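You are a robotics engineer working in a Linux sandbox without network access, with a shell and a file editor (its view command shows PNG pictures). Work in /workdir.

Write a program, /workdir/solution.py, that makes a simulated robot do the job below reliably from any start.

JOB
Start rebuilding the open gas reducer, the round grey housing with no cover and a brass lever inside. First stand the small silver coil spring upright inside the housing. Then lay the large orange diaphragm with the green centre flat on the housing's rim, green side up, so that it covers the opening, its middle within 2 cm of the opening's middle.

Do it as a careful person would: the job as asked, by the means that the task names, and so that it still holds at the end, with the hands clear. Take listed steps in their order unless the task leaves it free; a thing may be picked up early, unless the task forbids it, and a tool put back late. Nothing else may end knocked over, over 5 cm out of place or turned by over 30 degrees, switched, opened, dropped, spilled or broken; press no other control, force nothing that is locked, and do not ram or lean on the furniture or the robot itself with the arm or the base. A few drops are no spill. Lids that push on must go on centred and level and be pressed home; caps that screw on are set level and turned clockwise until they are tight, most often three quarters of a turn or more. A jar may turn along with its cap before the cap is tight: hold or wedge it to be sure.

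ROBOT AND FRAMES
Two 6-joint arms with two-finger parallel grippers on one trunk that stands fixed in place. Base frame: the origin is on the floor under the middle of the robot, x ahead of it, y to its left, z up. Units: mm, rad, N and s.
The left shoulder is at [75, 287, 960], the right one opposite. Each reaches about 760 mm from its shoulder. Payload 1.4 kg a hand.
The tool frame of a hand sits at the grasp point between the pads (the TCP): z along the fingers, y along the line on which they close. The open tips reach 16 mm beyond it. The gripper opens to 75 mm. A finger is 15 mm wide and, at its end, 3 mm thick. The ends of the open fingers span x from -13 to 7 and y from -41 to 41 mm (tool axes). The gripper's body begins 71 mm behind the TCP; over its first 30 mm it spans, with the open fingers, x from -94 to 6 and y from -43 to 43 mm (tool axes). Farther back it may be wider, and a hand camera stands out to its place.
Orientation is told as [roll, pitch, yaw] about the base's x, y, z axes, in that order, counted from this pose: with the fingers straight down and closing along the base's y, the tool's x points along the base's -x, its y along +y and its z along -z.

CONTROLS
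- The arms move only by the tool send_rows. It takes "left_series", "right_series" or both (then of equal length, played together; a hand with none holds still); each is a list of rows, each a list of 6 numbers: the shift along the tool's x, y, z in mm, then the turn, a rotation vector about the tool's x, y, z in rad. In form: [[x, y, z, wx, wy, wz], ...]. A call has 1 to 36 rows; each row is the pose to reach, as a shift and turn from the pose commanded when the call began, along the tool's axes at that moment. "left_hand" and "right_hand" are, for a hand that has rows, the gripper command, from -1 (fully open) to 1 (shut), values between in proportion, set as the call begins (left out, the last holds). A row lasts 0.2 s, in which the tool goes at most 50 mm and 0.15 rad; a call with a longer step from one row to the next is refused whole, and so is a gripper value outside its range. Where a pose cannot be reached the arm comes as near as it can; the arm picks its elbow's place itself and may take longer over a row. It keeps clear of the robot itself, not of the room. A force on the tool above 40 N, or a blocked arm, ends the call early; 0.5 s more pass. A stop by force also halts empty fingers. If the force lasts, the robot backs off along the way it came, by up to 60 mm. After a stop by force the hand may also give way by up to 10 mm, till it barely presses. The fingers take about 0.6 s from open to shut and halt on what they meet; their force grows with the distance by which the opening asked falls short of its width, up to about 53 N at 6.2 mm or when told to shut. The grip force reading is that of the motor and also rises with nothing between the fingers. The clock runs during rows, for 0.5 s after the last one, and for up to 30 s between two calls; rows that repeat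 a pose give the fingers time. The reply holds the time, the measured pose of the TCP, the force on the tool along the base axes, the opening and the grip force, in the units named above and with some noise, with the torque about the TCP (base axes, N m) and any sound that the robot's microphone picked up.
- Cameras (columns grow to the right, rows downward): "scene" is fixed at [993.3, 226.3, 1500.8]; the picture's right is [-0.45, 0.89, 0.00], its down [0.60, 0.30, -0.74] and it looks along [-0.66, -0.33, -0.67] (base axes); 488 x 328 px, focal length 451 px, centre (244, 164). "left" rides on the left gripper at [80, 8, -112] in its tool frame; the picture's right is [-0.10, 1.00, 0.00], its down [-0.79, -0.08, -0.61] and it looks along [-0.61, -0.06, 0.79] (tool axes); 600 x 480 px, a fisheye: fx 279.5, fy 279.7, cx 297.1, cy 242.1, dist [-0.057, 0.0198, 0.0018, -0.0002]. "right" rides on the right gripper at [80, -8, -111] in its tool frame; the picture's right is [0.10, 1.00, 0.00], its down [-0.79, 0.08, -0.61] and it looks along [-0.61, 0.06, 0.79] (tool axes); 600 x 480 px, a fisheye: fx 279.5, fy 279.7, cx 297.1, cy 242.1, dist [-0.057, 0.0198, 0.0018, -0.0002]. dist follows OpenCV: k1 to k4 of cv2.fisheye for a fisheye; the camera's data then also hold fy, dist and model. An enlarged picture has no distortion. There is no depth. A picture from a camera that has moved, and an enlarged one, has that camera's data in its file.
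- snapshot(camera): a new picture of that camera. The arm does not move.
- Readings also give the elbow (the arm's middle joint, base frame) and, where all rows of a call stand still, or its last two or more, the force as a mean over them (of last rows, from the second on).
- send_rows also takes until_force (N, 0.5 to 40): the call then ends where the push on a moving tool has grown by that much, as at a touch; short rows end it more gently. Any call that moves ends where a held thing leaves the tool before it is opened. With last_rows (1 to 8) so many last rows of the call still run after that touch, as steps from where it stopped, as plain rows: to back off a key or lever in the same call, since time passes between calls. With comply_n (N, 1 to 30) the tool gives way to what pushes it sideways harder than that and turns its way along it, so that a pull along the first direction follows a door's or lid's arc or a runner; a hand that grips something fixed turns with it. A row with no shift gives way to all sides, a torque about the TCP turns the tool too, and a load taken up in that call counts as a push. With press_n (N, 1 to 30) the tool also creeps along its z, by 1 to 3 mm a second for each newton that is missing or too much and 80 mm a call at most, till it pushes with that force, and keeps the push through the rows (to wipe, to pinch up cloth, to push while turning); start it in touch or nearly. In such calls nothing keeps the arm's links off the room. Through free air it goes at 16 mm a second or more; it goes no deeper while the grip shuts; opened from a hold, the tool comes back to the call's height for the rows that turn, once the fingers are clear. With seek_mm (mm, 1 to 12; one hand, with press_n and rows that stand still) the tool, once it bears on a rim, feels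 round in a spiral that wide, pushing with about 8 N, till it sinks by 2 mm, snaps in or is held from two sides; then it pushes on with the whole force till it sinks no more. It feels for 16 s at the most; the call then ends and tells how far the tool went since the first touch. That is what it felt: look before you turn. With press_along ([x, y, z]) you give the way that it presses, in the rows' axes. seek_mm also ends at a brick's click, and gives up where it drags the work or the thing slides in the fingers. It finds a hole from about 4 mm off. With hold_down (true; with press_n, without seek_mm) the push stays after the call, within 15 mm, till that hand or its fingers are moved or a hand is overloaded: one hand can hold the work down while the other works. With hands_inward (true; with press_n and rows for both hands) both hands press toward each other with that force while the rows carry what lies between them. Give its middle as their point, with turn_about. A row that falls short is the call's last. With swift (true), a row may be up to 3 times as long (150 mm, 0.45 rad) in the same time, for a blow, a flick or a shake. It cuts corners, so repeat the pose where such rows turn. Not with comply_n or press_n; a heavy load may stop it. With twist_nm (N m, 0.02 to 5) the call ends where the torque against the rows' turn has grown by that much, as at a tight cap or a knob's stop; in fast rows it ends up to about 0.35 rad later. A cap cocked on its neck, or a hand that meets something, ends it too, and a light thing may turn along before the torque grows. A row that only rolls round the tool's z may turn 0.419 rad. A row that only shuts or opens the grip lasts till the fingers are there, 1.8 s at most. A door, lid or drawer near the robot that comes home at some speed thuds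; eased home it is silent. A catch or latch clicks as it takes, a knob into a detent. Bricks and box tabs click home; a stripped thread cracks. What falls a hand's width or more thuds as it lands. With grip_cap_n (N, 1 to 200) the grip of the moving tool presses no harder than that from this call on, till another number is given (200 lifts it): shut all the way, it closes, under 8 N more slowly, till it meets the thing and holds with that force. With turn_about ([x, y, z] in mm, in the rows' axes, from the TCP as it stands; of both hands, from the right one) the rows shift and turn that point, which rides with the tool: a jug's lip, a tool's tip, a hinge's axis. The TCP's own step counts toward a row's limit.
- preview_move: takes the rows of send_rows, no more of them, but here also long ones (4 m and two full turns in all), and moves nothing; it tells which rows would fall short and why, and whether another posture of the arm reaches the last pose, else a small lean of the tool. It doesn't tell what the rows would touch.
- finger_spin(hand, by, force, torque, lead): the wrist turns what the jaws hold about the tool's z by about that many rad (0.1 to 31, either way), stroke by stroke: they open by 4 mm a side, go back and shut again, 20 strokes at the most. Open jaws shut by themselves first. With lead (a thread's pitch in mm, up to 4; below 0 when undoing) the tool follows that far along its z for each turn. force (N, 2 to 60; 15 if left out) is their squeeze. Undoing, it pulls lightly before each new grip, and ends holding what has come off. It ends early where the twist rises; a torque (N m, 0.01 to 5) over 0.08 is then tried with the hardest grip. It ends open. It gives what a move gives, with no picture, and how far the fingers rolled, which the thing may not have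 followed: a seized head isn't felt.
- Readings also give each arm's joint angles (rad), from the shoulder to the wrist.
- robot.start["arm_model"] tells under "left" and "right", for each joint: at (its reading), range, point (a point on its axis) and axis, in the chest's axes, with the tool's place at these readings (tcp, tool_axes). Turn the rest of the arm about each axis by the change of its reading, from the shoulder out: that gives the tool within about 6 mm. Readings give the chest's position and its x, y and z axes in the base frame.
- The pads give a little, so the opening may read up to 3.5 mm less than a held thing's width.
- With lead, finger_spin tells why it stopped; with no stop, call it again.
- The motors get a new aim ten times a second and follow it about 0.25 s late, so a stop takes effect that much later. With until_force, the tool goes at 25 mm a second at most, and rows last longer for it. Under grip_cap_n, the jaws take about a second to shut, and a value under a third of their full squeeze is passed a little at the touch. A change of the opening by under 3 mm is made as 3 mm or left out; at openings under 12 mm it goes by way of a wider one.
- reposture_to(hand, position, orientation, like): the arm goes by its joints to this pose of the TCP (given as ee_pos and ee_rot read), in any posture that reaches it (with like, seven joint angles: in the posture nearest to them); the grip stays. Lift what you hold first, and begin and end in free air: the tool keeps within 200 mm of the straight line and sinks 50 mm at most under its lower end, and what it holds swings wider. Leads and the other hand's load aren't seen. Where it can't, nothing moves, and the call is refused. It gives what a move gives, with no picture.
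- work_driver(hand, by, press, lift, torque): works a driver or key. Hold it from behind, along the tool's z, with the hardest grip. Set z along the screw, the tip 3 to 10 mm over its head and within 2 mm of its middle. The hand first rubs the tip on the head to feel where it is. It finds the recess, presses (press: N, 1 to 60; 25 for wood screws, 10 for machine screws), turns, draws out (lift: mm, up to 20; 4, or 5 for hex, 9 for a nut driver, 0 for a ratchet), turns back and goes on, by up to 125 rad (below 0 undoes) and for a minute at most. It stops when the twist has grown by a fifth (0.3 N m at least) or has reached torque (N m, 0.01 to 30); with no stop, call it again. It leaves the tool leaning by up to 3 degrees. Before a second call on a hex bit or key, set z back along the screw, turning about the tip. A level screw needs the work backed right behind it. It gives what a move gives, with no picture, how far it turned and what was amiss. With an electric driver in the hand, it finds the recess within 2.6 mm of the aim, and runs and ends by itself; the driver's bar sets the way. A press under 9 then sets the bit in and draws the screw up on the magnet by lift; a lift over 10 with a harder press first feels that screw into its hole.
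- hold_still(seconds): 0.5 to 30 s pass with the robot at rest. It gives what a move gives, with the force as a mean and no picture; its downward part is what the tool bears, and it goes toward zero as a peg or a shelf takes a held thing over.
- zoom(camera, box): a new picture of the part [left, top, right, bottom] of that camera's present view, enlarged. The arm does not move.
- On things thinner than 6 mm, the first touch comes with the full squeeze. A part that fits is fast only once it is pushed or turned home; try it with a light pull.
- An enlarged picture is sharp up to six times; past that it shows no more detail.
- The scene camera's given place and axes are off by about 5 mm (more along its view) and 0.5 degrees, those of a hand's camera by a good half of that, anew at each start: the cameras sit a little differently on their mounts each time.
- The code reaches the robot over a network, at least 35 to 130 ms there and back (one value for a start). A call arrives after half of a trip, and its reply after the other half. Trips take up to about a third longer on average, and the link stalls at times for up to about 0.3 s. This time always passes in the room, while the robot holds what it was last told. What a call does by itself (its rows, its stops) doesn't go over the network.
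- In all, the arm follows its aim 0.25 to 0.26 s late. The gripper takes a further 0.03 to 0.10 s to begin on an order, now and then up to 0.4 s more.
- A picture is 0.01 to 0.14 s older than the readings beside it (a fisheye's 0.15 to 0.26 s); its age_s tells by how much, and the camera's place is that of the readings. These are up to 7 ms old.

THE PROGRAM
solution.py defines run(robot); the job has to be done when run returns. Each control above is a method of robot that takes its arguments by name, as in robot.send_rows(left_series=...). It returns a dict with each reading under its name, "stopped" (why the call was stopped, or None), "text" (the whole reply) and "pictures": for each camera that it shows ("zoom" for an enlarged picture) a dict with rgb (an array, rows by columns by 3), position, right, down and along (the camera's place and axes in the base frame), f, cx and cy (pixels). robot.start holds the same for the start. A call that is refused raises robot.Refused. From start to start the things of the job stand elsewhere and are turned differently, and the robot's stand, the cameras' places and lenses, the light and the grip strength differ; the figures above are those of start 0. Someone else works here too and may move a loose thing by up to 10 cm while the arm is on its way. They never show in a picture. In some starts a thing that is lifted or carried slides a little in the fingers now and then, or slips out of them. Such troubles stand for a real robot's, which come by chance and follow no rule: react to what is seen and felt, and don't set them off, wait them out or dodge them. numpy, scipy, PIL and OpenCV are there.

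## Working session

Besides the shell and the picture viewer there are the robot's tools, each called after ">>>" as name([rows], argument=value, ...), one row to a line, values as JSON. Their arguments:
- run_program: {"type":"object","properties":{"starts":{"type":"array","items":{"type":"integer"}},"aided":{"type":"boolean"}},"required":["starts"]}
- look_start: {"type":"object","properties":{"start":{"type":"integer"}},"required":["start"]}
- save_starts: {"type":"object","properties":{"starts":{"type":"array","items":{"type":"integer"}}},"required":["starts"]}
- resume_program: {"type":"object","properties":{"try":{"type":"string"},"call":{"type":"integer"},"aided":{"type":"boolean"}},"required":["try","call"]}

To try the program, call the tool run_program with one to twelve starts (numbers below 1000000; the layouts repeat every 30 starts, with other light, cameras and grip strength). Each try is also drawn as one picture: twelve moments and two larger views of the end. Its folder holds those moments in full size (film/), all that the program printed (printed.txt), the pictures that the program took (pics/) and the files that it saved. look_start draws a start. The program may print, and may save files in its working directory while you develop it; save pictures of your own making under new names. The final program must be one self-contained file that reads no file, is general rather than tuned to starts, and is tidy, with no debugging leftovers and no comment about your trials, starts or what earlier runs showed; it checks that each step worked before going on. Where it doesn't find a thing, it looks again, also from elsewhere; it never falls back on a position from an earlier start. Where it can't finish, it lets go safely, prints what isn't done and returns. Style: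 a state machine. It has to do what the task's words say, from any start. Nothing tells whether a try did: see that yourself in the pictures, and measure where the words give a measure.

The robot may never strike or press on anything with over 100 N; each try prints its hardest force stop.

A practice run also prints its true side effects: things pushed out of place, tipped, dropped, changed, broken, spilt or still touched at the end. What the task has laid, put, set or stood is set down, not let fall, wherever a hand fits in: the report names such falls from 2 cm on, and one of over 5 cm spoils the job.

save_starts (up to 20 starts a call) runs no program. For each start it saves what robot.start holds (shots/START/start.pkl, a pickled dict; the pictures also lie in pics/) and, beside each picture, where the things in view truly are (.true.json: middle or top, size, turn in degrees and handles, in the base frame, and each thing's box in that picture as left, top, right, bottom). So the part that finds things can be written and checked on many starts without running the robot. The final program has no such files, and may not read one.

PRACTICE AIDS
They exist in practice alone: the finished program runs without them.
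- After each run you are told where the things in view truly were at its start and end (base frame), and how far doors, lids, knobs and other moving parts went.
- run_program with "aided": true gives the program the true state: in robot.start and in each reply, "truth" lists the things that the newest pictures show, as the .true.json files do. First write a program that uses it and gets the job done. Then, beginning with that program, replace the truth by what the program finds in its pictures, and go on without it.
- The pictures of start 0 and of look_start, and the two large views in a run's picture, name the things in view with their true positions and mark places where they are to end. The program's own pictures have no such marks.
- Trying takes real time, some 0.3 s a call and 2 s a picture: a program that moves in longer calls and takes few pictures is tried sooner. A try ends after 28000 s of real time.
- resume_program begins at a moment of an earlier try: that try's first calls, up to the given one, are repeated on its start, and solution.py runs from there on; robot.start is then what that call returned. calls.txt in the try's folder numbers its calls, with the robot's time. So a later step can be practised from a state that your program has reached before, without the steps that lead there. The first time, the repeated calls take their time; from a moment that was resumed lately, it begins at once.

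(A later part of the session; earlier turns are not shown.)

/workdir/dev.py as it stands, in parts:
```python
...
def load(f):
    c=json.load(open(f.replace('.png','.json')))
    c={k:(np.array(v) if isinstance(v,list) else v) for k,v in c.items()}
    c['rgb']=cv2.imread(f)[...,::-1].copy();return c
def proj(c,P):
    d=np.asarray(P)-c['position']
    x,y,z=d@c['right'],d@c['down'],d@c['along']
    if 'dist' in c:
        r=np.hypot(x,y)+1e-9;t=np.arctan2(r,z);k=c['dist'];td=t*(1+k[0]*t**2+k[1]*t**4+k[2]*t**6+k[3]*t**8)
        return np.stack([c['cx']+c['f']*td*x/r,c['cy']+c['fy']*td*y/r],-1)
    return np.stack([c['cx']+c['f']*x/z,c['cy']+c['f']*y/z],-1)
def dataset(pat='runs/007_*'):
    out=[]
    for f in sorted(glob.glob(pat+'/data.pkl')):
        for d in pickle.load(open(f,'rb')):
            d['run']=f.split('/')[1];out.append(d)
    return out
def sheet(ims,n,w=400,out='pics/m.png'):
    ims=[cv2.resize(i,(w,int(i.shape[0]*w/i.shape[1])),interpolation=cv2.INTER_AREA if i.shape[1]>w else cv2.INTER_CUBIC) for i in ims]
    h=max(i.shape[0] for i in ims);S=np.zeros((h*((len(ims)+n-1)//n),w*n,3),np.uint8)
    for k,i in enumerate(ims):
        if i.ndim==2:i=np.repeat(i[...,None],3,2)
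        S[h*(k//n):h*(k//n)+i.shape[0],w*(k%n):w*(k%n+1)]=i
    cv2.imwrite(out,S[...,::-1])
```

```bash
cd /workdir; mkdir -p src; cat > src/a_head.py <<'EOF'
"""Stand the coil spring in the open gas reducer, then lay the diaphragm on its rim.

The scene camera finds the things roughly. Each grasp and each setting-down is then steered by the
hand's own camera, which fits a model of the thing and compares it with the fingertips, and ends
by touch. Where no single arm reaches both the thing and the housing, one arm first sets the thing
down within reach of the other. Lengths are in mm, angles in rad.
"""
from dataclasses import dataclass

import cv2
import numpy as np
from scipy import ndimage, optimize
from scipy.spatial.transform import Rotation

UP = np.array([0.0, 0.0, 1.0])
BENCH_Z = 800.0

# The spring, about its middle.
SPRING_HALF = 8.5
COIL_RADIUS = 7.85
COIL_TURNS = (0.0, 0.7, 3.5, 4.2)
COIL_HEIGHTS = (-7.8, -7.3, 7.3, 7.8)

# The diaphragm, about the middle of its orange face.
DISC_RADIUS = 69.0
ORANGE_RADIUS = 65.0
DISC_THICKNESS = 3.5
STUD_TOP = 13.5

# The housing, about the middle of its rim. The circles are (radius, height).
RIM_Z = BENCH_Z + 52.6
RIM_CIRCLES = ((76.0, 0.0), (73.0, 2.4), (70.0, 0.0), (61.3, -6.5), (61.3, -27.0))
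FLOOR_DEPTH = 27.0
LEVER_DEPTH = 11.0
EOF
cat > src/b_vision.py <<'EOF'


def unit(v):
    return v / np.linalg.norm(v, axis=-1, keepdims=True)


def turn(rotvec):
    return Rotation.from_rotvec(rotvec).as_matrix()


def angle_between(a, b):
    return float(np.arccos(np.clip(unit(a) @ unit(b), -1, 1)))


def ring(radius, height=0.0, count=72):
    a = np.arange(count) * 2 * np.pi / count
    return np.c_[radius * np.cos(a), radius * np.sin(a), np.full(count, height)]


def grid(xs, ys, z):
    return np.array([(x, y, z) for x in xs for y in ys], float)


def blur(image, sigma):
    return cv2.GaussianBlur(image, (0, 0), sigma)


def sample(image, pixels):
    """Values of an image at an array of (column, row) pairs; zero outside it."""
    flat = np.clip(pixels, -9, 9999).astype(np.float32).reshape(-1, pixels.shape[-2], 2)
    parts = [cv2.remap(image, flat[i:i + 30000], None, cv2.INTER_LINEAR)
             for i in range(0, len(flat), 30000)]
    return np.concatenate(parts).reshape(pixels.shape[:-1] + image.shape[2:])


@dataclass
class Found:
    """A thing as seen: its middle, its axis, and how well its model fits (1 is perfect)."""
    middle: np.ndarray
    axis: np.ndarray
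    quality: float
    lever: np.ndarray = None


class View:
    """A picture with its camera. `shift` corrects the camera's given place."""

    def __init__(self, picture, shift=0.0):
        self.rgb = np.asarray(picture["rgb"], np.float32)
        self.position = np.asarray(picture["position"], float) + shift
        self.axes = np.array([picture[k] for k in ("right", "down", "along")], float)
        self.focal = np.array([picture["f"], picture.get("fy", picture["f"])])
        self.centre = np.array([picture["cx"], picture["cy"]]) - 0.5
        self.dist = picture.get("dist")
        self.size = np.array(self.rgb.shape[1::-1])

    def project(self, points):
        local = (points - self.position) @ self.axes.T
        if self.dist is None:
            return self.centre + self.focal * local[..., :2] / np.maximum(local[..., 2:], 1.0)
        radial = np.hypot(local[..., :1], local[..., 1:2]) + 1e-9
        theta = np.arctan2(radial, local[..., 2:])
        bent = theta * np.polyval([*self.dist[::-1], 1.0], theta ** 2)
        return self.centre + self.focal * local[..., :2] * (bent / radial)

    def shows(self, points, margin=0.0):
        pixels = self.project(points)
        return np.all((pixels >= margin) & (pixels <= self.size - 1 - margin), axis=-1)

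    def scale(self, point):
        """Pixels per mm at a point."""
        return self.focal[0] / np.linalg.norm(point - self.position)

    def sight_axes(self, point):
        """Two axes across the line of sight to a point, and the line itself."""
        along = unit(point - self.position)
        right = unit(np.cross(self.axes[1], along))
        return np.array([right, np.cross(along, right), along])

    def chroma(self, warm, cool):
        """The log ratio of two colour channels."""
        return np.log((self.rgb[..., warm] + 12) / (self.rgb[..., cool] + 12))


def edge_field(channels, contrast):
    """Edge strength, saturating at `contrast`, as a vector at twice the edge normal's angle."""
    field = 0.0
    for channel in channels:
        smooth = blur(channel, 0.8)
        gx, gy = cv2.Sobel(smooth, -1, 1, 0) / 8, cv2.Sobel(smooth, -1, 0, 1) / 8
        field = field + np.dstack([gx * gx - gy * gy, 2 * gx * gy])
    strength = np.sqrt(np.linalg.norm(field, axis=2, keepdims=True)) + 1e-6
    return field / (strength * (strength + contrast))


def edge_support(field, curves):
    """How well an edge field runs along each point of the given pixel curves."""
    tangent = np.gradient(curves, axis=-2)
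    tx, ty = tangent[..., 0], tangent[..., 1]
    seen = sample(field, curves)
    return (seen[..., 0] * (ty * ty - tx * tx) - seen[..., 1] * 2 * tx * ty) / (tx * tx + ty * ty + 1e-9)


def evolve(score, field, start, spread, blurs, count=300):
    """Cross-entropy search for the best parameters, on ever less blurred versions of a field."""
    rng = np.random.default_rng(0)
    mean, cov = np.array(start, float), np.diag(np.square(spread))
    for sigma in blurs:
        smooth = blur(field, sigma)
        for _ in range(4):
            trials = rng.multivariate_normal(mean, cov, count)
            elite = trials[np.argsort(score(smooth, trials))[-count // 10:]]
            cov = 0.3 * cov + 0.7 * (elite - mean).T @ (elite - mean) / len(elite)
            mean = elite.mean(0)
    return mean, float(score(smooth, mean[None])[0])


def fit_circles(view, field, circles, weights, middle, axis, slack):
    """Fit coaxial circles to an edge field. `slack` is the doubt across and along the sight, and in tilt."""
    sight = view.sight_axes(middle)
    base = turn(np.cross(UP, axis))

    def poses(p):
        return middle + p[:, :3] @ sight, turn(np.c_[p[:, 3:], np.zeros(len(p))]) @ base

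    def score(smooth, p):
        middles, turns = poses(p)
        points = circles.reshape(-1, 3) @ turns.transpose(0, 2, 1) + middles[:, None]
        support = edge_support(smooth, view.project(points).reshape(len(p), len(circles), -1, 2))
        doubt = np.square(p[:, 2:] / spread[2:]).sum(1)
        return (support * weights).sum((1, 2)) / weights.sum() - 0.0005 * doubt

    spread = np.array(slack)[[0, 0, 1, 2, 2]]
    blurs = np.geomspace(max(0.6 * slack[0] * view.scale(middle), 0.8), 0.6, 6)
    best, quality = evolve(score, field, np.zeros(5), spread, blurs)
    middles, turns = poses(best[None])
    return Found(middles[0], turns[0][:, 2], quality)


def peaks(points, scores, apart, count):
    """The best-scoring points that lie well apart."""
    chosen = []
    scores = scores.copy()
    while len(chosen) < count and len(scores) and scores.max() > 0:
        chosen.append(points[np.argmax(scores)])
        scores[np.linalg.norm(points - chosen[-1], axis=1) < apart] = 0
    return chosen


def placed(shape, found):
    """A shape's points at the place and tilt of a found thing."""
    swing = np.cross(UP, found.axis)
    swing *= angle_between(UP, found.axis) / (np.linalg.norm(swing) + 1e-9)
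    return found.middle + shape @ turn(swing).T


def find_diaphragm(view, places, slack, axis=UP):
    """Look among `places` for an orange ring round a green centre, and fit the ring's outer edge."""
    warmth = view.chroma(0, 1)
    green = np.concatenate([ring(15, 2, 12), ring(28, 2, 24)])
    orange = ring(57, 0, 36)

    def contrast(inner, outer):
        return np.median(sample(warmth, view.project(outer)), -1) - np.median(sample(warmth, view.project(inner)), -1)

    match = (sample(warmth, view.project(places[:, None] + orange)).mean(1)
             - sample(warmth, view.project(places[:, None] + green)).mean(1))
    field = edge_field([np.log(view.rgb[..., 0] + 12), view.chroma(0, 2)], 0.15)
    edge = ring(ORANGE_RADIUS, 0, 96)[None]
    for place in peaks(places, match - 0.35, 60, 2):
        found = fit_circles(view, field, edge, np.ones(edge.shape[:2]), place, axis, slack)
        found = fit_circles(view, field, edge, np.ones(edge.shape[:2]), found.middle, found.axis, (1.0, 3.0, 0.02))
        if found.quality > 0.25 and contrast(placed(green, found), placed(orange, found)) > 0.6:
            return found
    return None


def rim_model(view, middle):
    """The housing's circles, and which of their points the rim leaves in sight."""
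    circles = np.array([ring(r, z) for r, z in RIM_CIRCLES])
    to_eye = view.position - middle - circles
    visible = view.shows(middle + circles, 2)
    for radius, height in RIM_CIRCLES[:-1]:
        rise = height - circles[..., 2:]
        crossing = np.linalg.norm((circles + to_eye * rise / to_eye[..., 2:])[..., :2], axis=-1)
        outside = np.linalg.norm(circles[..., :2], axis=-1) > radius + 0.1
        visible &= (rise[..., 0] <= 0) | (outside == (crossing > radius))
    return circles, visible + 1e-6


def find_lever(view, rim):
    """The direction from the housing's middle to its brass lever, and how much it stands out in colour."""
    brass = view.chroma(0, 2) + view.chroma(1, 2)
    bar = grid(np.arange(-8, 32, 3), (-3, 0, 3), -LEVER_DEPTH)
    headings = np.arange(0, 2 * np.pi, 0.05)
    bars = bar @ turn(np.outer(headings, UP)).transpose(0, 2, 1)
    match = sample(brass, view.project(placed(bars, rim))).mean(1)
    floor = np.median(sample(brass, view.project(placed(ring(30, -FLOOR_DEPTH), rim))))
    heading = headings[np.argmax(ndimage.uniform_filter1d(match, 5, mode="wrap"))]
    return np.array([np.cos(heading), np.sin(heading), 0.0]), match.max() - floor


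def find_housing(view, places, slack, axis=UP):
    """Look among `places` for the rim's circles round a brass lever, and fit them."""
    field = edge_field([np.log(view.rgb.mean(2) + 12)], 0.03)
    coarse = blur(field, max(0.4 * slack[0] * view.scale(places.mean(0)), 0.7))
    outline = np.array([ring(r, z, 40) for r, z in RIM_CIRCLES[:4]])
    match = edge_support(coarse, view.project(places[:, None, None] + outline)).mean((1, 2))
    fits = []
    for place in peaks(places, match, 10, 4):
        rim = fit_circles(view, field, *rim_model(view, place), place, axis, slack)
        rim = fit_circles(view, field, *rim_model(view, rim.middle), rim.middle, rim.axis, (1.5, 4.0, 0.02))
        rim.lever, brass = find_lever(view, rim)
        if brass > 0.3 and rim.quality > 0.15:
            fits.append(rim)
    return max(fits, key=lambda rim: rim.quality, default=None)


def wire_map(view, scale):
    """How much each pixel looks like thin, bright wire: 0 to 1."""
    grey = blur(np.log(view.rgb.mean(2) + 12), max(0.15 * scale, 0.4))
    size = 2 * int(2.0 * scale + 1) + 1
    ridge = cv2.morphologyEx(grey, cv2.MORPH_TOPHAT, cv2.getStructuringElement(cv2.MORPH_ELLIPSE, (size, size)))
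    return np.tanh(np.square(ridge / 0.25))


class CoilFit:
    """Fits the spring's helix to a patch of a wire map that faces the camera."""
    SIDE, DENSITY = 72, 2.0

    def __init__(self, view, wires, middle, slack):
        self.middle, self.slack = middle, slack
        self.sight = view.sight_axes(middle)
        self.range = np.linalg.norm(middle - view.position)
        steps = (np.arange(self.SIDE) - self.SIDE / 2) / self.DENSITY
        plane = middle + steps[None, :, None] * self.sight[0] + steps[:, None, None] * self.sight[1]
        self.patch = sample(blur(wires, 0.15 * view.scale(middle)), view.project(plane))
        self.turns = np.linspace(0, COIL_TURNS[-1], 300)
        self.heights = np.interp(self.turns, COIL_TURNS, COIL_HEIGHTS)

    def draw(self, p, base):
        a = p[5] + 2 * np.pi * self.turns
        coil = np.c_[COIL_RADIUS * np.cos(a), COIL_RADIUS * np.sin(a), self.heights]
        local = coil @ (self.sight @ base @ turn([p[3], p[4], 0])).T + p[:3]
        pixels = local[:, :2] / (1 + local[:, 2:] / self.range) * self.DENSITY + self.SIDE / 2
        pixels = np.clip(pixels, 0, self.SIDE - 2)
        corner = pixels.astype(int)
        fx, fy = (pixels - corner).T
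        index = corner[:, 1] * self.SIDE + corner[:, 0]
        image = np.bincount(np.r_[index, index + 1, index + self.SIDE, index + self.SIDE + 1],
                            np.r_[(1 - fx) * (1 - fy), fx * (1 - fy), (1 - fx) * fy, fx * fy], self.SIDE ** 2)
        return np.tanh(4 * blur(image.reshape(self.SIDE, self.SIDE).astype(np.float32), 0.8))

    def solve(self, p, base, sigma, rounds):
        """Refine a pose (shift, tilt, phase); gives it with its correlation to the patch."""
        def normal(image):
            image = blur(image, sigma).ravel().astype(float)
            image -= image.mean()
            return image / (np.linalg.norm(image) + 1e-9)

        target = normal(self.patch)
        prior = 0.03 / np.array([30, 30, self.slack[1], self.slack[2], self.slack[2], 1e3])

        def misfit(q):
            return np.r_[normal(self.draw(q, base)) - target, q * prior]

        steps = np.diag([0.1, 0.1, 0.5, 0.01, 0.01, 0.05])
        for _ in range(rounds):
            now = misfit(p)
            slope = np.array([misfit(p + step) - now for step in steps])
            p = p - np.linalg.solve(slope @ slope.T + 1e-7 * np.eye(6), slope @ now) @ steps
        return 1 - np.square(misfit(p)).sum() / 2, p

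    def best(self, axes):
        starts = []
        for axis in axes:
            base = placed(np.eye(3), Found(np.zeros(3), axis, 0)).T
            _, rough = self.solve(np.zeros(6), base, 4.0, 3)
            for phase in np.arange(5) * 2 * np.pi / 5:
                starts.append((*self.solve(np.r_[rough[:2], 0, 0, 0, phase], base, 1.5, 4), base))
        starts.sort(key=lambda start: -start[0])
        quality, p, base = max(((*self.solve(p, base, 0.7, 8), base) for _, p, base in starts[:3]),
                               key=lambda fit: fit[0])
        axis = base @ turn([p[3], p[4], 0])[:, 2]
        return Found(self.middle + p[:3] @ self.sight, axis if axis[2] >= 0 else -axis, quality)


LYING_AXES = ring(1, 0, 12)[:6]


def find_spring(view, places, slack, axis=UP, may_lie=True):
    """Look among `places` for a tangle of bright wire, and fit the helix to it."""
    places = places[view.shows(places, 2)]
    if not len(places):
        return None
    scale = view.scale(places.mean(0))
    wires = wire_map(view, scale)
    tangle = sample(blur(wires, 5 * scale) - blur(wires, 12 * scale), view.project(places[:, None]))[:, 0]
    fits = [CoilFit(view, wires, place, slack) for place in peaks(places, tangle - 0.04, 15, 5)]
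    best = None
    for axes in ([axis], LYING_AXES)[:1 + may_lie]:
        for fit in fits:
            found = fit.best(axes)
            if found.quality > (best.quality if best else 0.55):
                best = found
            if best and best.quality > 0.85:
                return best
    return best
EOF
cat > lib.py <<'EOF'
from dev import *
for _f in sorted(glob.glob('/workdir/src/*.py')): exec(compile(open(_f).read(),_f,'exec'))
import time
def tp(d,n):
    t=d['truth'][n];return np.array(t.get('centre',t.get('top')))
def around(p,r,s): 
    a=np.arange(-r,r+.1,s);return grid(a+p[0],a+p[1],p[2])
def tilt2(a): return np.degrees([-a[1],a[0]])
EOF
cat > t1.py <<'EOF'
from lib import *
for d in dataset():
    v=View(d['cam']);t=time.time();tag=d['tag']
    if tag in('springz',): P=tp(d,'idle spring')+[0,0,.5];f=find_spring(v,around(P,60,2),(5,12,.1))
    elif tag=='tile': P=tp(d,'idle spring')+[0,0,.5];f=find_spring(v,around(np.array([450,-100,808.5]),220,3),(3,5,.02))
    elif tag=='dia': P=tp(d,'orange diaphragm')-[0,0,4.5];f=find_diaphragm(v,around(P,80,5),(6,15,.08))
    elif tag=='hou': P=tp(d,'open reducer rim')-[0,0,1.4];f=find_housing(v,around(P,60,4),(6,15,.08))
    elif tag=='hzoom': P=tp(d,'open reducer rim')-[0,0,1.4];f=find_housing(v,around(P,40,3),(3,6,.01))
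    else: continue
    print(d['run'],tag,v.shows(P),*((f.middle-P,tilt2(f.axis),round(f.quality,2)) if f else [None]),round(time.time()-t,1), '' if not f or f.lever is None else round((np.degrees(np.arctan2(f.lever[1],f.lever[0]))-d['truth']['flat gas reducer']['yaw'])%360-180))
EOF
python3 t1.py
```

```text
007_start1 tile True [ 0.91 -1.1   0.97] [-0.61  0.13] 0.96 0.1 
007_start1 tile True [ 1.5  -3.07  4.89] [-0.33  0.07] 0.96 0.1 
007_start1 hzoom True [ -6.72  40.32 -43.1 ] [ 0.52 -0.36] 0.63 2.2 -5
007_start1 springz True [ 2.4  14.59 12.07] [ 2.98 -5.61] 0.96 0.2 
007_start1 springz True [-1.03 13.04 11.03] [ 2.89 -5.68] 0.96 0.2 
007_start1 dia True [ 7.55 10.   10.83] [ 2.64 -7.18] 0.54 0.2 
007_start1 dia True [4.17 9.49 9.98] [ 2.32 -7.31] 0.51 0.2 
007_start1 hou True [  4.01   3.81 -14.66] [1.87 2.24] 0.65 2.5 10
007_start1 hou True [  5.41   2.74 -12.52] [2.11 2.31] 0.6 2.5 16
007_start13 tile True [13.86  6.75  5.67] [0.05 1.01] 0.92 0.1 
007_start13 tile True [  1.36   1.88 -10.44] [2.35 1.  ] 0.77 1.1 
007_start13 hzoom True [-17.09  10.1  -31.68] [ 0.2  -0.26] 0.68 2.2 1
007_start13 springz True [ -8.03 -12.85  -9.  ] [-2.96  6.63] 0.97 0.2 
007_start13 springz True [ -4.48 -10.72  -9.7 ] [-3.14  6.42] 0.96 0.2 
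007_start13 dia True [ -2.33 -17.96 -10.66] [-3.75  4.71] 0.57 0.1 
007_start13 dia True [  0.8  -15.3  -10.79] [-3.81  4.85] 0.58 0.2 
007_start13 hou True [  8.33 -10.37  -1.53] [-3.66 -0.83] 0.68 2.7 1
007_start13 hou True [ 7.42 -8.23  0.72] [-3.67 -0.68] 0.61 2.5 1
007_start15 tile True [9.22 3.15 3.89] [0.28 0.56] 0.93 0.1 
007_start15 tile True [9.63 3.43 4.7 ] [-0.36  1.04] 0.92 0.1 
007_start15 hzoom True [-19.01  -5.24 -37.63] [ 0.29 -0.12] 0.71 2.1 -6
007_start15 springz True [1.27 5.3  4.92] [ 0.93 -0.81] 0.97 0.2 
007_start15 springz True [0.24 4.28 4.73] [ 0.84 -0.73] 0.96 0.2 
007_start15 dia True [ 4.69 -0.79  2.38] [ 0.28 -2.22] 0.59 0.2 
007_start15 dia True [ 3.61 -0.59  2.38] [ 0.21 -2.21] 0.54 0.2 
007_start15 hou True [ 2.5  -6.96 -1.46] [-2.91 -0.52] 0.56 2.6 17
007_start15 hou True [ 1.77 -5.52  0.19] [-2.97 -0.47] 0.53 2.6 20
007_start16 tile True [-1.73  4.06  2.56] [ 1.27 -0.3 ] 0.91 0.1 
007_start16 tile True [-0.5   3.06  4.79] [ 0.56 -0.95] 0.92 0.1 
007_start16 hzoom True [-24.59  39.4  -39.59] [0.36 0.14] 0.64 2.2 -22
007_start16 springz True [-8.18  0.9   1.39] [1.5  3.03] 0.98 0.2 
007_start16 springz True [-6.69 -0.43  0.5 ] [1.56 2.74] 0.98 0.2 
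007_start16 dia True [-3.86  3.05 -0.48] [2.43 0.78] 0.56 0.2 
007_start16 dia True [-3.4   2.35 -1.99] [2.38 0.93] 0.54 0.2 
007_start16 hou True [ 5.31 -5.05 -1.89] [-1.15 -0.8 ] 0.65 2.5 12
007_start16 hou True [ 4.57 -4.71  0.01] [-0.93 -1.02] 0.57 2.3 15
007_start2 tile True [15.25  2.77  2.45] [ 1.08 -0.49] 0.95 0.1 
007_start2 tile True [16.48  2.28  3.92] [ 0.62 -0.9 ] 0.94 0.1 
007_start2 hzoom True [-20.68  40.7  -35.67] [ 0.73 -0.39] 0.62 2.2 11
007_start2 springz True [1.9  3.92 4.33] [1.88 0.6 ] 0.97 0.2 
007_start2 springz True [-2.56  5.41  0.01] [2.9  0.39] 0.92 0.1 
007_start2 dia True [3.59 7.4  4.21] [ 2.75 -0.84] 0.58 0.2 
007_start2 dia True [3.26 6.25 3.7 ] [ 2.76 -0.73] 0.56 0.2 
007_start2 hou True [ 6.71 -3.22 -6.57] [-0.62  0.67] 0.58 3.0 -3
007_start2 hou True [ 6.5  -2.83 -4.91] [0.03 0.48] 0.52 2.7 -3
007_start22 tile True [-1.08 -5.25 12.44] [ 0.71 -0.19] 0.89 0.1 
007_start22 tile True [-0.81 -5.9  13.15] [ 0.33 -0.41] 0.88 0.1 
007_start22 hzoom True [-14.34  43.86 -30.45] [ 0.54 -0.05] 0.6 2.4 -4
007_start22 springz True [ -1.16 -12.17   1.01] [-3.47  2.03] 0.97 0.2 
007_start22 springz True [ -1.05 -10.53   0.25] [-3.31  1.48] 0.97 0.2 
007_start22 dia True [-2.96 -8.21 -1.26] [-2.38  1.27] 0.58 0.2 
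007_start22 dia True [-2.1  -6.65 -1.87] [-2.45  1.48] 0.58 0.2 
007_start22 hou True [  8.57 -10.53  -3.65] [-0.62 -0.2 ] 0.63 2.8 10
007_start22 hou True [  8.07 -10.11  -1.8 ] [-0.95 -0.34] 0.59 2.9 13
007_start28 tile True [11.94 -2.47  7.58] [-0.43 -0.86] 0.94 0.1 
007_start28 tile True [12.34 -2.21  8.44] [-0.06 -0.9 ] 0.95 0.1 
007_start28 hzoom True [ -6.68  -8.   -40.53] [-0.19 -0.38] 0.71 2.4 0
007_start28 springz True [ 1.2  -6.64  1.24] [-2.09  1.88] 0.97 0.2 
007_start28 springz True [ 1.24 -5.66  0.94] [-2.5   2.11] 0.96 0.2 
007_start28 dia True [ 0.49 -3.94 -1.84] [-1.77  0.95] 0.59 0.2 
007_start28 dia True [ 1.28 -2.05 -1.79] [-1.81  1.04] 0.6 0.2 
007_start28 hou True [11.01 -5.32  1.47] [-0.95 -1.54] 0.64 3.0 8
007_start28 hou True [ 9.62 -5.45  3.38] [-0.96 -1.54] 0.56 2.6 11
```

```bash
cd /workdir; sed -i 's/^RIM_CIRCLES.*/RIM_CIRCLES = ((72.0, 0.0), (69.2, 2.3), (66.4, 0.0), (58.1, -6.2), (58.1, -25.6))/; s/^FLOOR_DEPTH.*/FLOOR_DEPTH = 25.6/' src/a_head.py; cat > t2.py <<'EOF'
from lib import *
A=[]
for s in range(30):
    st=pickle.load(open(f'shots/{s}/start.pkl','rb'));d={'truth':{x['name']:x for x in json.load(open(f'shots/{s}/pics/000_scene.true.json'))['things']}}
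    v=View(st['pictures']['scene']);t=time.time()
    P=tp(d,'orange diaphragm')-[0,0,4.5];f=find_diaphragm(v,grid(np.arange(300,700,6),np.arange(-450,450,6),803.5),(4,40,.005))
    Q=tp(d,'open reducer rim')-[0,0,1.4];h=find_housing(v,grid(np.arange(300,700,4),np.arange(-450,450,4),852.6),(3,40,.005))
    if f is None or h is None: print(s,f,h);continue
    ly=round((np.degrees(np.arctan2(h.lever[1],h.lever[0]))-d['truth']['flat gas reducer']['yaw'])%360-180)
    a=[(v.position[2]-P[2])/(v.position[2]-f.middle[2]),(v.position[2]-Q[2])/(v.position[2]-h.middle[2])];A.append(a)
    print(s,f.middle-P,round(f.quality,2),h.middle-Q,round(h.quality,2),round(find_lever(v,h)[1],2),ly,round(time.time()-t,1))
print(np.median(A,0)*100,np.std(A,0)*100)
EOF
python3 t2.py
```

```text
0 [ 8.41 17.04 10.72] 0.61 [ 4.46 11.09  3.05] 0.67 0.72 15 2.3
1 [ 1.45 -7.1  14.11] 0.62 [-0.76  4.85 -3.74] 0.49 0.59 -5 2.3
2 [17.96 -1.59  9.89] 0.61 [ 7.05  7.48 -2.31] 0.59 0.61 9 2.2
3 [1.65 2.35 9.12] 0.62 [-14.11  -3.56  -9.02] 0.6 0.77 -9 2.2
4 [11.64 15.67 12.13] 0.6 [-0.88  2.17 -3.4 ] 0.65 0.74 5 2.3
5 [14.12 13.43 14.08] 0.61 [ 4.11  4.5  -0.04] 0.66 0.7 -7 2.2
6 [6.95 6.67 3.9 ] 0.63 [-4.02  6.27 -5.69] 0.63 0.68 6 2.3
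7 [ 5.48 14.05 15.91] 0.61 [ 1.68  1.59 -3.23] 0.68 0.8 -8 2.3
8 None Found(middle=array([545.73, 106.58, 856.17]), axis=array([ 0.01, -0.02,  1.  ]), quality=0.6747244559799753, lever=array([0.99, 0.15, 0.  ]))
9 [ 0.66 11.96  9.84] 0.61 [-3.96  1.6  -1.8 ] 0.66 0.76 10 2.2
10 [ 6.25  3.19 17.28] 0.61 [-6.83  5.04  4.01] 0.61 0.72 4 2.2
11 [-10.61  10.83  32.28] 0.61 [-7.05 -4.26 10.06] 0.61 0.68 -2 2.3
12 [ 9.17  0.1  13.98] 0.61 [-4.56 -6.58 -5.23] 0.67 0.73 3 2.3
13 [18.65  7.23 12.16] 0.58 [ 6.68  4.76 -0.94] 0.65 0.77 4 2.2
14 [ 7.86 16.02 12.68] 0.59 [ 1.8   5.81 -4.29] 0.68 0.69 -7 2.2
15 [15.75 11.64 15.7 ] 0.63 [ 3.13  0.36 -2.18] 0.67 0.75 -6 2.1
16 [ 3.29  0.61 15.26] 0.62 [0.2  4.81 0.95] 0.57 0.63 -13 2.4
17 [-3.12  8.69  2.12] 0.57 [ -6.58  -1.7  -10.47] 0.68 0.83 2 2.4
18 [13.11  5.54 22.8 ] 0.61 [ 2.85  2.59 11.24] 0.67 0.7 -7 2.5
19 [11.91  1.19  8.77] 0.63 [-5.44 -3.2  -5.66] 0.66 0.68 10 2.4
20 [14.05  5.5  27.94] 0.59 [ 9.19 -4.35 11.78] 0.67 0.73 -5 2.5
21 [ 12.23 -10.52   9.57] 0.6 [  4.93 -12.63   0.86] 0.68 0.76 -10 2.5
22 [-0.87 -9.57 20.33] 0.62 [-3.06 -2.19  9.73] 0.51 0.55 -4 2.6
23 [ 9.22  6.43 13.01] 0.62 [ 1.04  7.38 -2.62] 0.59 0.71 3 2.4
24 [-1.07 17.24 15.28] 0.6 [-4.58  5.42 -1.53] 0.67 0.82 -3 2.4
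25 [ 5.8  -1.53  8.18] 0.64 [-3.96 -5.75 -9.55] 0.65 0.78 -1 2.4
26 [-0.63 11.54  9.24] 0.61 [  3.01 -10.66  -9.6 ] 0.62 0.73 -14 2.5
27 [ 5.21 11.88 27.5 ] 0.61 [ 2.57  0.61 10.71] 0.64 0.76 -9 2.4
28 [16.94  7.07 26.15] 0.61 [10.01 -3.95 -1.21] 0.67 0.75 0 2.5
29 [27.99 -2.39 29.42] 0.62 [-16.82   3.7  -16.58] 0.61 0.52 8 2.4
[102.05  99.74] [0.98 1.01]
```

```bash
cd /workdir; sed -i 's/^ORANGE_RADIUS.*/ORANGE_RADIUS = 65.9/' src/a_head.py; cat > tmp.py <<'EOF'
from lib import *
ims=[]
D=[d for d in dataset() if d['tag'] in('hou','hzoom')]
for d in D[:9]:
    v=View(d['cam']);P=tp(d,'open reducer rim')-[0,0,1.4];f=find_housing(v,around(P,40,4),(6,15,.08) if d['tag']=='hou' else (3,6,.01))
    print(d['run'],d['tag'],f.middle-P,tilt2(f.axis),round(f.quality,2))
    y=np.radians(d['truth']['flat gas reducer']['yaw']+180)
    for z in (-14,):
        a=np.arange(-60,60,.4);G=np.stack(np.meshgrid(a,a),-1);G=np.dstack([G,np.full(G.shape[:2],z)])@turn(UP*y).T
        im=sample(v.rgb,v.project(placed(G,f))).astype(np.uint8)
        im[150,::2]=255;im[::2,150]=255
        for k in range(0,300,25): im[148:153,k]=255
        ims.append(im)
s=8;st=pickle.load(open(f'shots/{s}/start.pkl','rb'));v=View(st['pictures']['scene'])
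places=grid(np.arange(300,700,6),np.arange(-450,450,6),803.5)
w=v.chroma(0,1);m=sample(w,v.project(places[:,None]+ring(57,0,36))).mean(1)-sample(w,v.project(places[:,None]+np.concatenate([ring(15,2,12),ring(28,2,24)]))).mean(1)
print(m.max(),places[m.argmax()])
ims.append(np.clip(128+128*w[120:250,110:240],0,255).astype(np.uint8))
sheet(ims,5,300)
EOF
python3 tmp.py
```

```text
007_start1 hzoom [-0.72  2.34 -0.97] [ 0.6  -0.35] 0.63
007_start1 hou [-1.76  6.25 -6.2 ] [1.88 2.22] 0.65
007_start1 hou [-0.36  5.23 -5.96] [2.14 2.31] 0.6
007_start13 hzoom [8.27 4.87 1.57] [ 0.23 -0.25] 0.68
007_start13 hou [ 2.39 -7.25  6.19] [-3.69 -0.91] 0.69
007_start13 hou [ 1.59 -5.26  6.54] [-3.71 -0.64] 0.61
007_start15 hzoom [ 3.73  0.65 -0.24] [ 0.32 -0.13] 0.71
007_start15 hou [-3.53 -4.04  6.08] [-2.92 -0.52] 0.56
007_start15 hou [-4.03 -2.75  6.1 ] [-2.94 -0.44] 0.53
0.59617215 [ 450.  -192.   803.5]
```

View /workdir/pics/m.png

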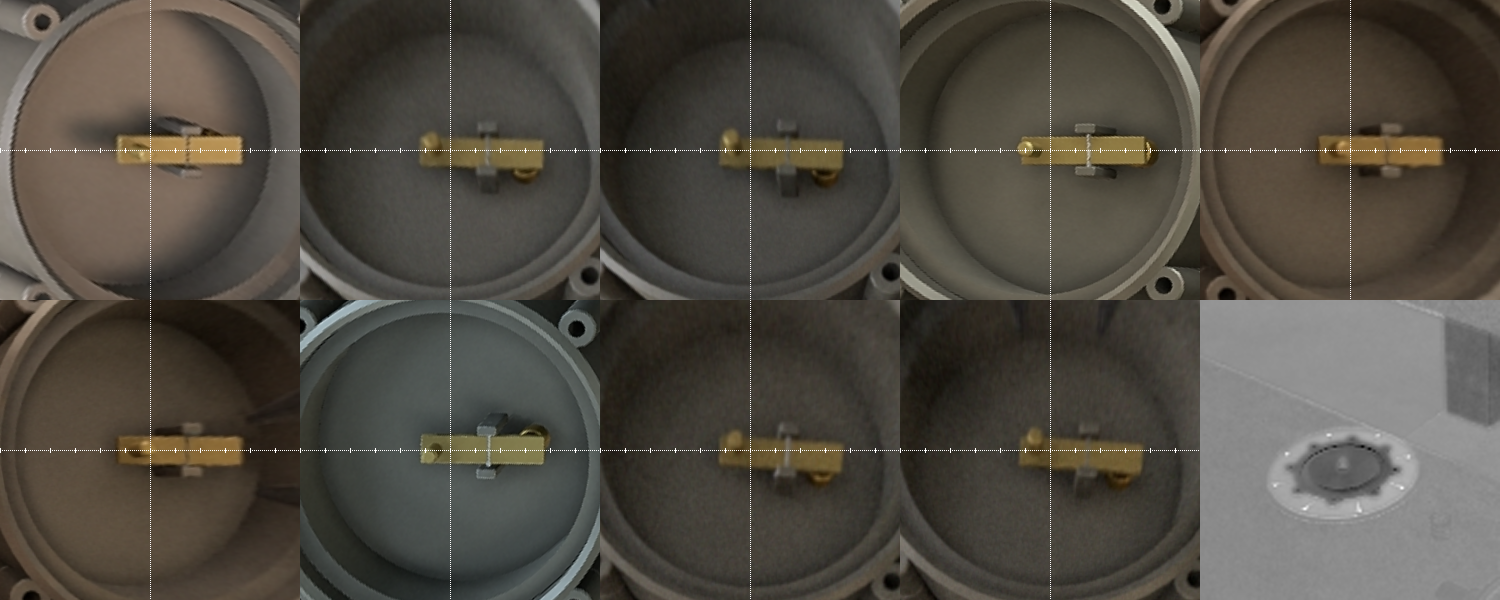

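```bash
cd /workdir; sed -i 's/^LEVER_DEPTH.*/LEVER_DEPTH = 13.5/' src/a_head.py; sed -i 's/match - 0.35, 60/match - 0.2, 60/; s/placed(orange, found)) > 0.6/placed(orange, found)) > 0.3/; s/np.arange(-8, 32, 3), (-3, 0, 3)/np.arange(-10, 37, 3), (-4, 0, 4)/' src/b_vision.py; cat > tmp.py <<'EOF'
from lib import *
ims=[]
D=[d for d in dataset() if d['tag']=='tips']
for d in (D[4],D[5],D[12]):
    v=View(d['cam']);print(d['side'],d['w'],(v.position-d['p'])@d['R'],v.focal,v.centre)
    for s in (-1,1):
        # rectify onto the plane x=6.5
        y=np.arange(20,65,.15)*s;z=np.arange(25,-50,-.15)
        G=np.stack(np.meshgrid(y,z),-1);G=np.dstack([np.full(G.shape[:2],6.5),G])
        im=sample(v.rgb,v.project(d['p']+G@d['R'].T));im=np.clip(255*(im/140)**.8,0,255).astype(np.uint8)
        for yy in (27.5,37.5,47.5,57.5):
            for zz in range(-44,20,10): cv2.circle(im,(int((yy-20)/.15),int((25-zz)/.15)),1,(255,0,0),-1)
        ims.append(im)
sheet(ims,6,300)
EOF
python3 tmp.py
```

```text
right 75.0 [  80.72   -7.92 -111.7 ] [742.1 742.1] [289.7 339.5]
left 75.0 [  80.53    7.47 -111.93] [742.1 742.1] [289.7 339.5]
right 74.9 [  80.85   -8.37 -111.8 ] [742.1 742.1] [289.7 339.5]
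```

View /workdir/pics/m.png

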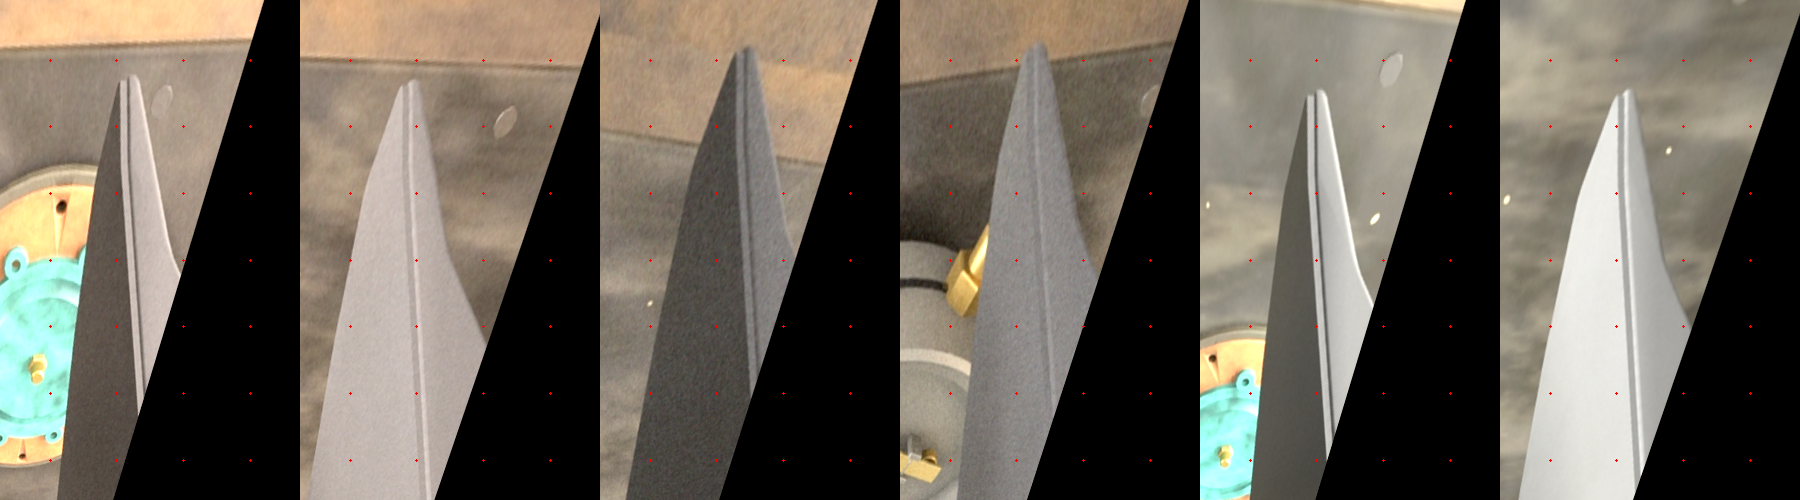

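```bash
cd /workdir; cat > tmp.py <<'EOF'
from lib import *
D=[d for d in dataset() if d['tag']=='tips']
def model(g,w):
    E=[((6.5,0,16),(6.5,g[0],-24)),((6.5,g[1],16),(6.5,g[2],-9)),((6.5,g[2],-9),(6.5,g[3],-20)),((6.5,0,16),(-5,g[4],g[5])),((-5,g[4],g[5]),(-35,g[6],-14)),((6.5,g[7],16),(6.5,g[8],-24)),((6.5,0,g[9]),(6.5,2.5,g[9]))]
    L=np.array([np.linspace(a,b,12) for a,b in E])+[0,w/2,0]
    return np.concatenate([L,L*[1,-1,1]])
g=np.array([2.2,2.7,7.1,11.9,0,16.5,1.6,1.2,3.2,16.4])
V=[View(d['cam']) for d in D];F=[edge_field([np.log(v.rgb.mean(2)+12)],0.03) for v in V]
def fit(v,f,p,R,w,g):
    pts=model(g,w)
    sc=lambda sm,x:edge_support(sm,v.project(p+(pts-x[:,None,None])@R.T)).mean((1,2))
    return evolve(sc,f,np.zeros(3),[3,3,3],np.geomspace(2*v.scale(p),.6,7))
for it in range(2):
    X=[fit(v,f,d['p'],d['R'],d['w'],g) for v,f,d in zip(V,F,D)]
    B=[blur(f,1.) for f in F]
    def tot(g): return -sum(edge_support(b,v.project(d['p']+(model(g,d['w'])-x[0])@d['R'].T)).mean() for b,v,d,x in zip(B,V,D,X))
    g=opt.minimize(tot,g,method='Nelder-Mead',options=dict(initial_simplex=g+np.r_[np.zeros((1,10)),np.eye(10)*.2],maxfev=1500)).x;print(g,tot(g)/14)
for d,x in zip(D,X):
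    s=int(d['run'].split('start')[1]);st=pickle.load(open(f'shots/{s}/start.pkl','rb'));v=View(st['pictures'][d['side']])
    y=fit(v,edge_field([np.log(v.rgb.mean(2)+12)],0.03),d['p'],d['R'],75,g)
    print(d['run'],d['side'],x[0],round(x[1],2),y[0],round(y[1],2))
A={'left':[],'right':[]}
for s in range(30):
  st=pickle.load(open(f'shots/{s}/start.pkl','rb'))
  for side in A:
    v=View(st['pictures'][side]);R=Rot.from_euler('xyz',st[side+'_ee_rot']).as_matrix()@np.diag([-1.,1,-1])
    y=fit(v,edge_field([np.log(v.rgb.mean(2)+12)],0.03),np.array(st[side+'_ee_pos']),R,75,g);A[side].append(np.r_[y[0],y[1]])
for k,a in A.items(): print(k,np.mean(a,0),np.median(a,0),np.std(a,0),np.min(a,0),np.max(a,0))
ims=[]
for v,d,x in list(zip(V,D,X))[4:7]:
    im=np.clip(255*(v.rgb/140)**.8,0,255).astype(np.uint8)
    for q in v.project(d['p']+(model(g,d['w'])-x[0])@d['R'].T).reshape(-1,2): cv2.circle(im,tuple(np.round(q).astype(int)),0,(255,0,0),-1)
    ims.append(im[190:520])
sheet(ims,3,600)
EOF
python3 tmp.py
```

```text
[ 1.8   2.95  7.2  11.43  0.14 16.6   1.58  1.36  2.99 16.93] -0.4841569571577716
[ 1.79  3.05  7.31 11.37  0.07 16.27  1.6   1.57  2.86 17.03] -0.4960745789446303
007_start1 right [-3.26 -1.63  0.26] 0.6 [-3.72 -1.44  1.27] 0.57
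007_start1 left [-1.79 -0.05 -1.86] 0.57 [-1.68  0.08 -1.65] 0.5
007_start13 right [-0.95 -1.42  0.77] 0.53 [-1.18 -1.15  1.21] 0.52
007_start13 left [ 1.23 -0.11  2.48] 0.53 [ 1.03 -0.1   3.24] 0.53
007_start15 right [ 2.33  1.24 -0.17] 0.53 [1.75 1.54 0.34] 0.54
007_start15 left [-3.57  0.25  4.92] 0.45 [-3.4   0.39  5.26] 0.44
007_start16 right [-1.54 -1.74  2.42] 0.46 [-1.63 -1.63  1.68] 0.53
007_start16 left [-2.18  0.38  3.94] 0.41 [-2.21  0.46  4.72] 0.4
007_start2 right [ 4.4   1.49 -2.22] 0.59 [ 4.3   1.86 -2.62] 0.58
007_start2 left [0.05 3.02 1.16] 0.41 [0.19 3.14 1.64] 0.48
007_start22 right [0.25 3.03 3.87] 0.54 [-0.17  3.27  4.62] 0.54
007_start22 left [3.56 2.62 0.12] 0.58 [3.76 2.74 0.08] 0.56
007_start28 right [ 1.87 -0.91  2.1 ] 0.62 [ 1.44 -0.51  2.47] 0.6
007_start28 left [ 2.21 -1.24  2.06] 0.56 [ 2.67 -1.03  1.3 ] 0.48
left [0.52 0.32 1.61 0.47] [0.23 0.23 1.55 0.48] [2.87 1.96 2.57 0.05] [-4.   -3.17 -2.81  0.37] [7.88 3.78 6.83 0.56]
right [ 0.79 -0.2   1.46  0.54] [ 1.15 -0.42  1.24  0.54] [2.47 1.7  2.73 0.04] [-4.21 -3.52 -4.2   0.47] [5.86 3.27 6.92 0.61]
```

View /workdir/pics/m.png

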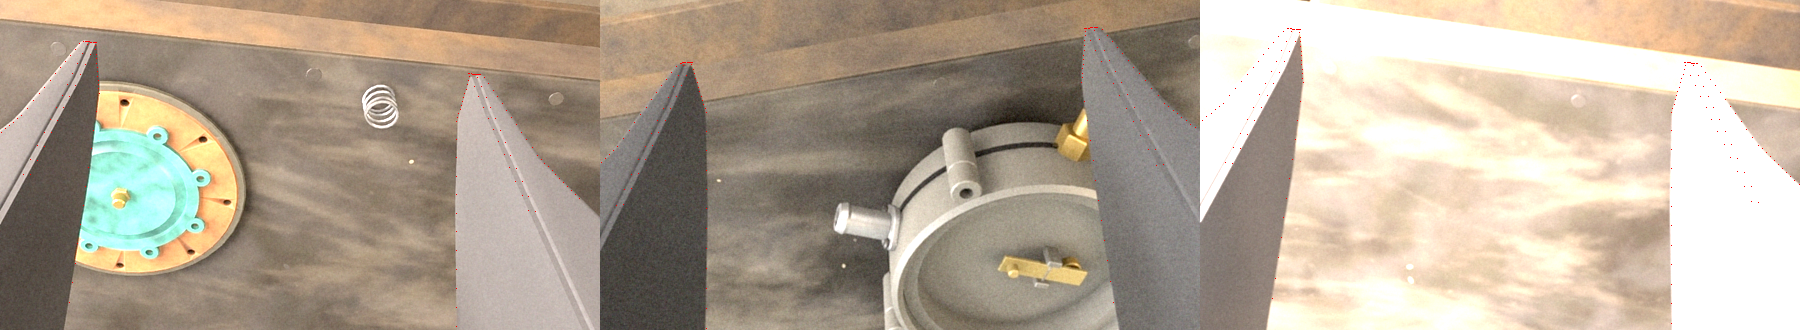

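```bash
cd /workdir; cat > tmp.py <<'EOF'
from lib import *
ims=[]
D=[d for d in dataset() if d['tag'] in('hzoom',)]
for d in (D[1],D[2],D[6],D[4]):
    v=View(d['cam']);P=tp(d,'open reducer rim')-[0,0,1.4];f=find_housing(v,around(P,40,4),(3,6,.01))
    y=np.radians(d['truth']['flat gas reducer']['yaw']+180);print(round(np.degrees(np.arctan2(f.lever[1],f.lever[0])-y))%360)
    for z in (-24,):
        a=np.arange(-125,125,.55);G=np.stack(np.meshgrid(a,-a),-1);G=np.dstack([G,np.full(G.shape[:2],z)])@turn(UP*y).T
        im=sample(v.rgb,v.project(placed(G,f)));im=np.clip(255*(im/200)**.8,0,255).astype(np.uint8)
        for xx in range(-100,101,25):
            for yy in range(-100,101,25): cv2.circle(im,(int((xx+125)/.55),int((125-yy)/.55)),1,(255,0,0),-1)
        ims.append(im)
sheet(ims,4,455)
EOF
python3 tmp.py
```

```text
1
357
0
3
```

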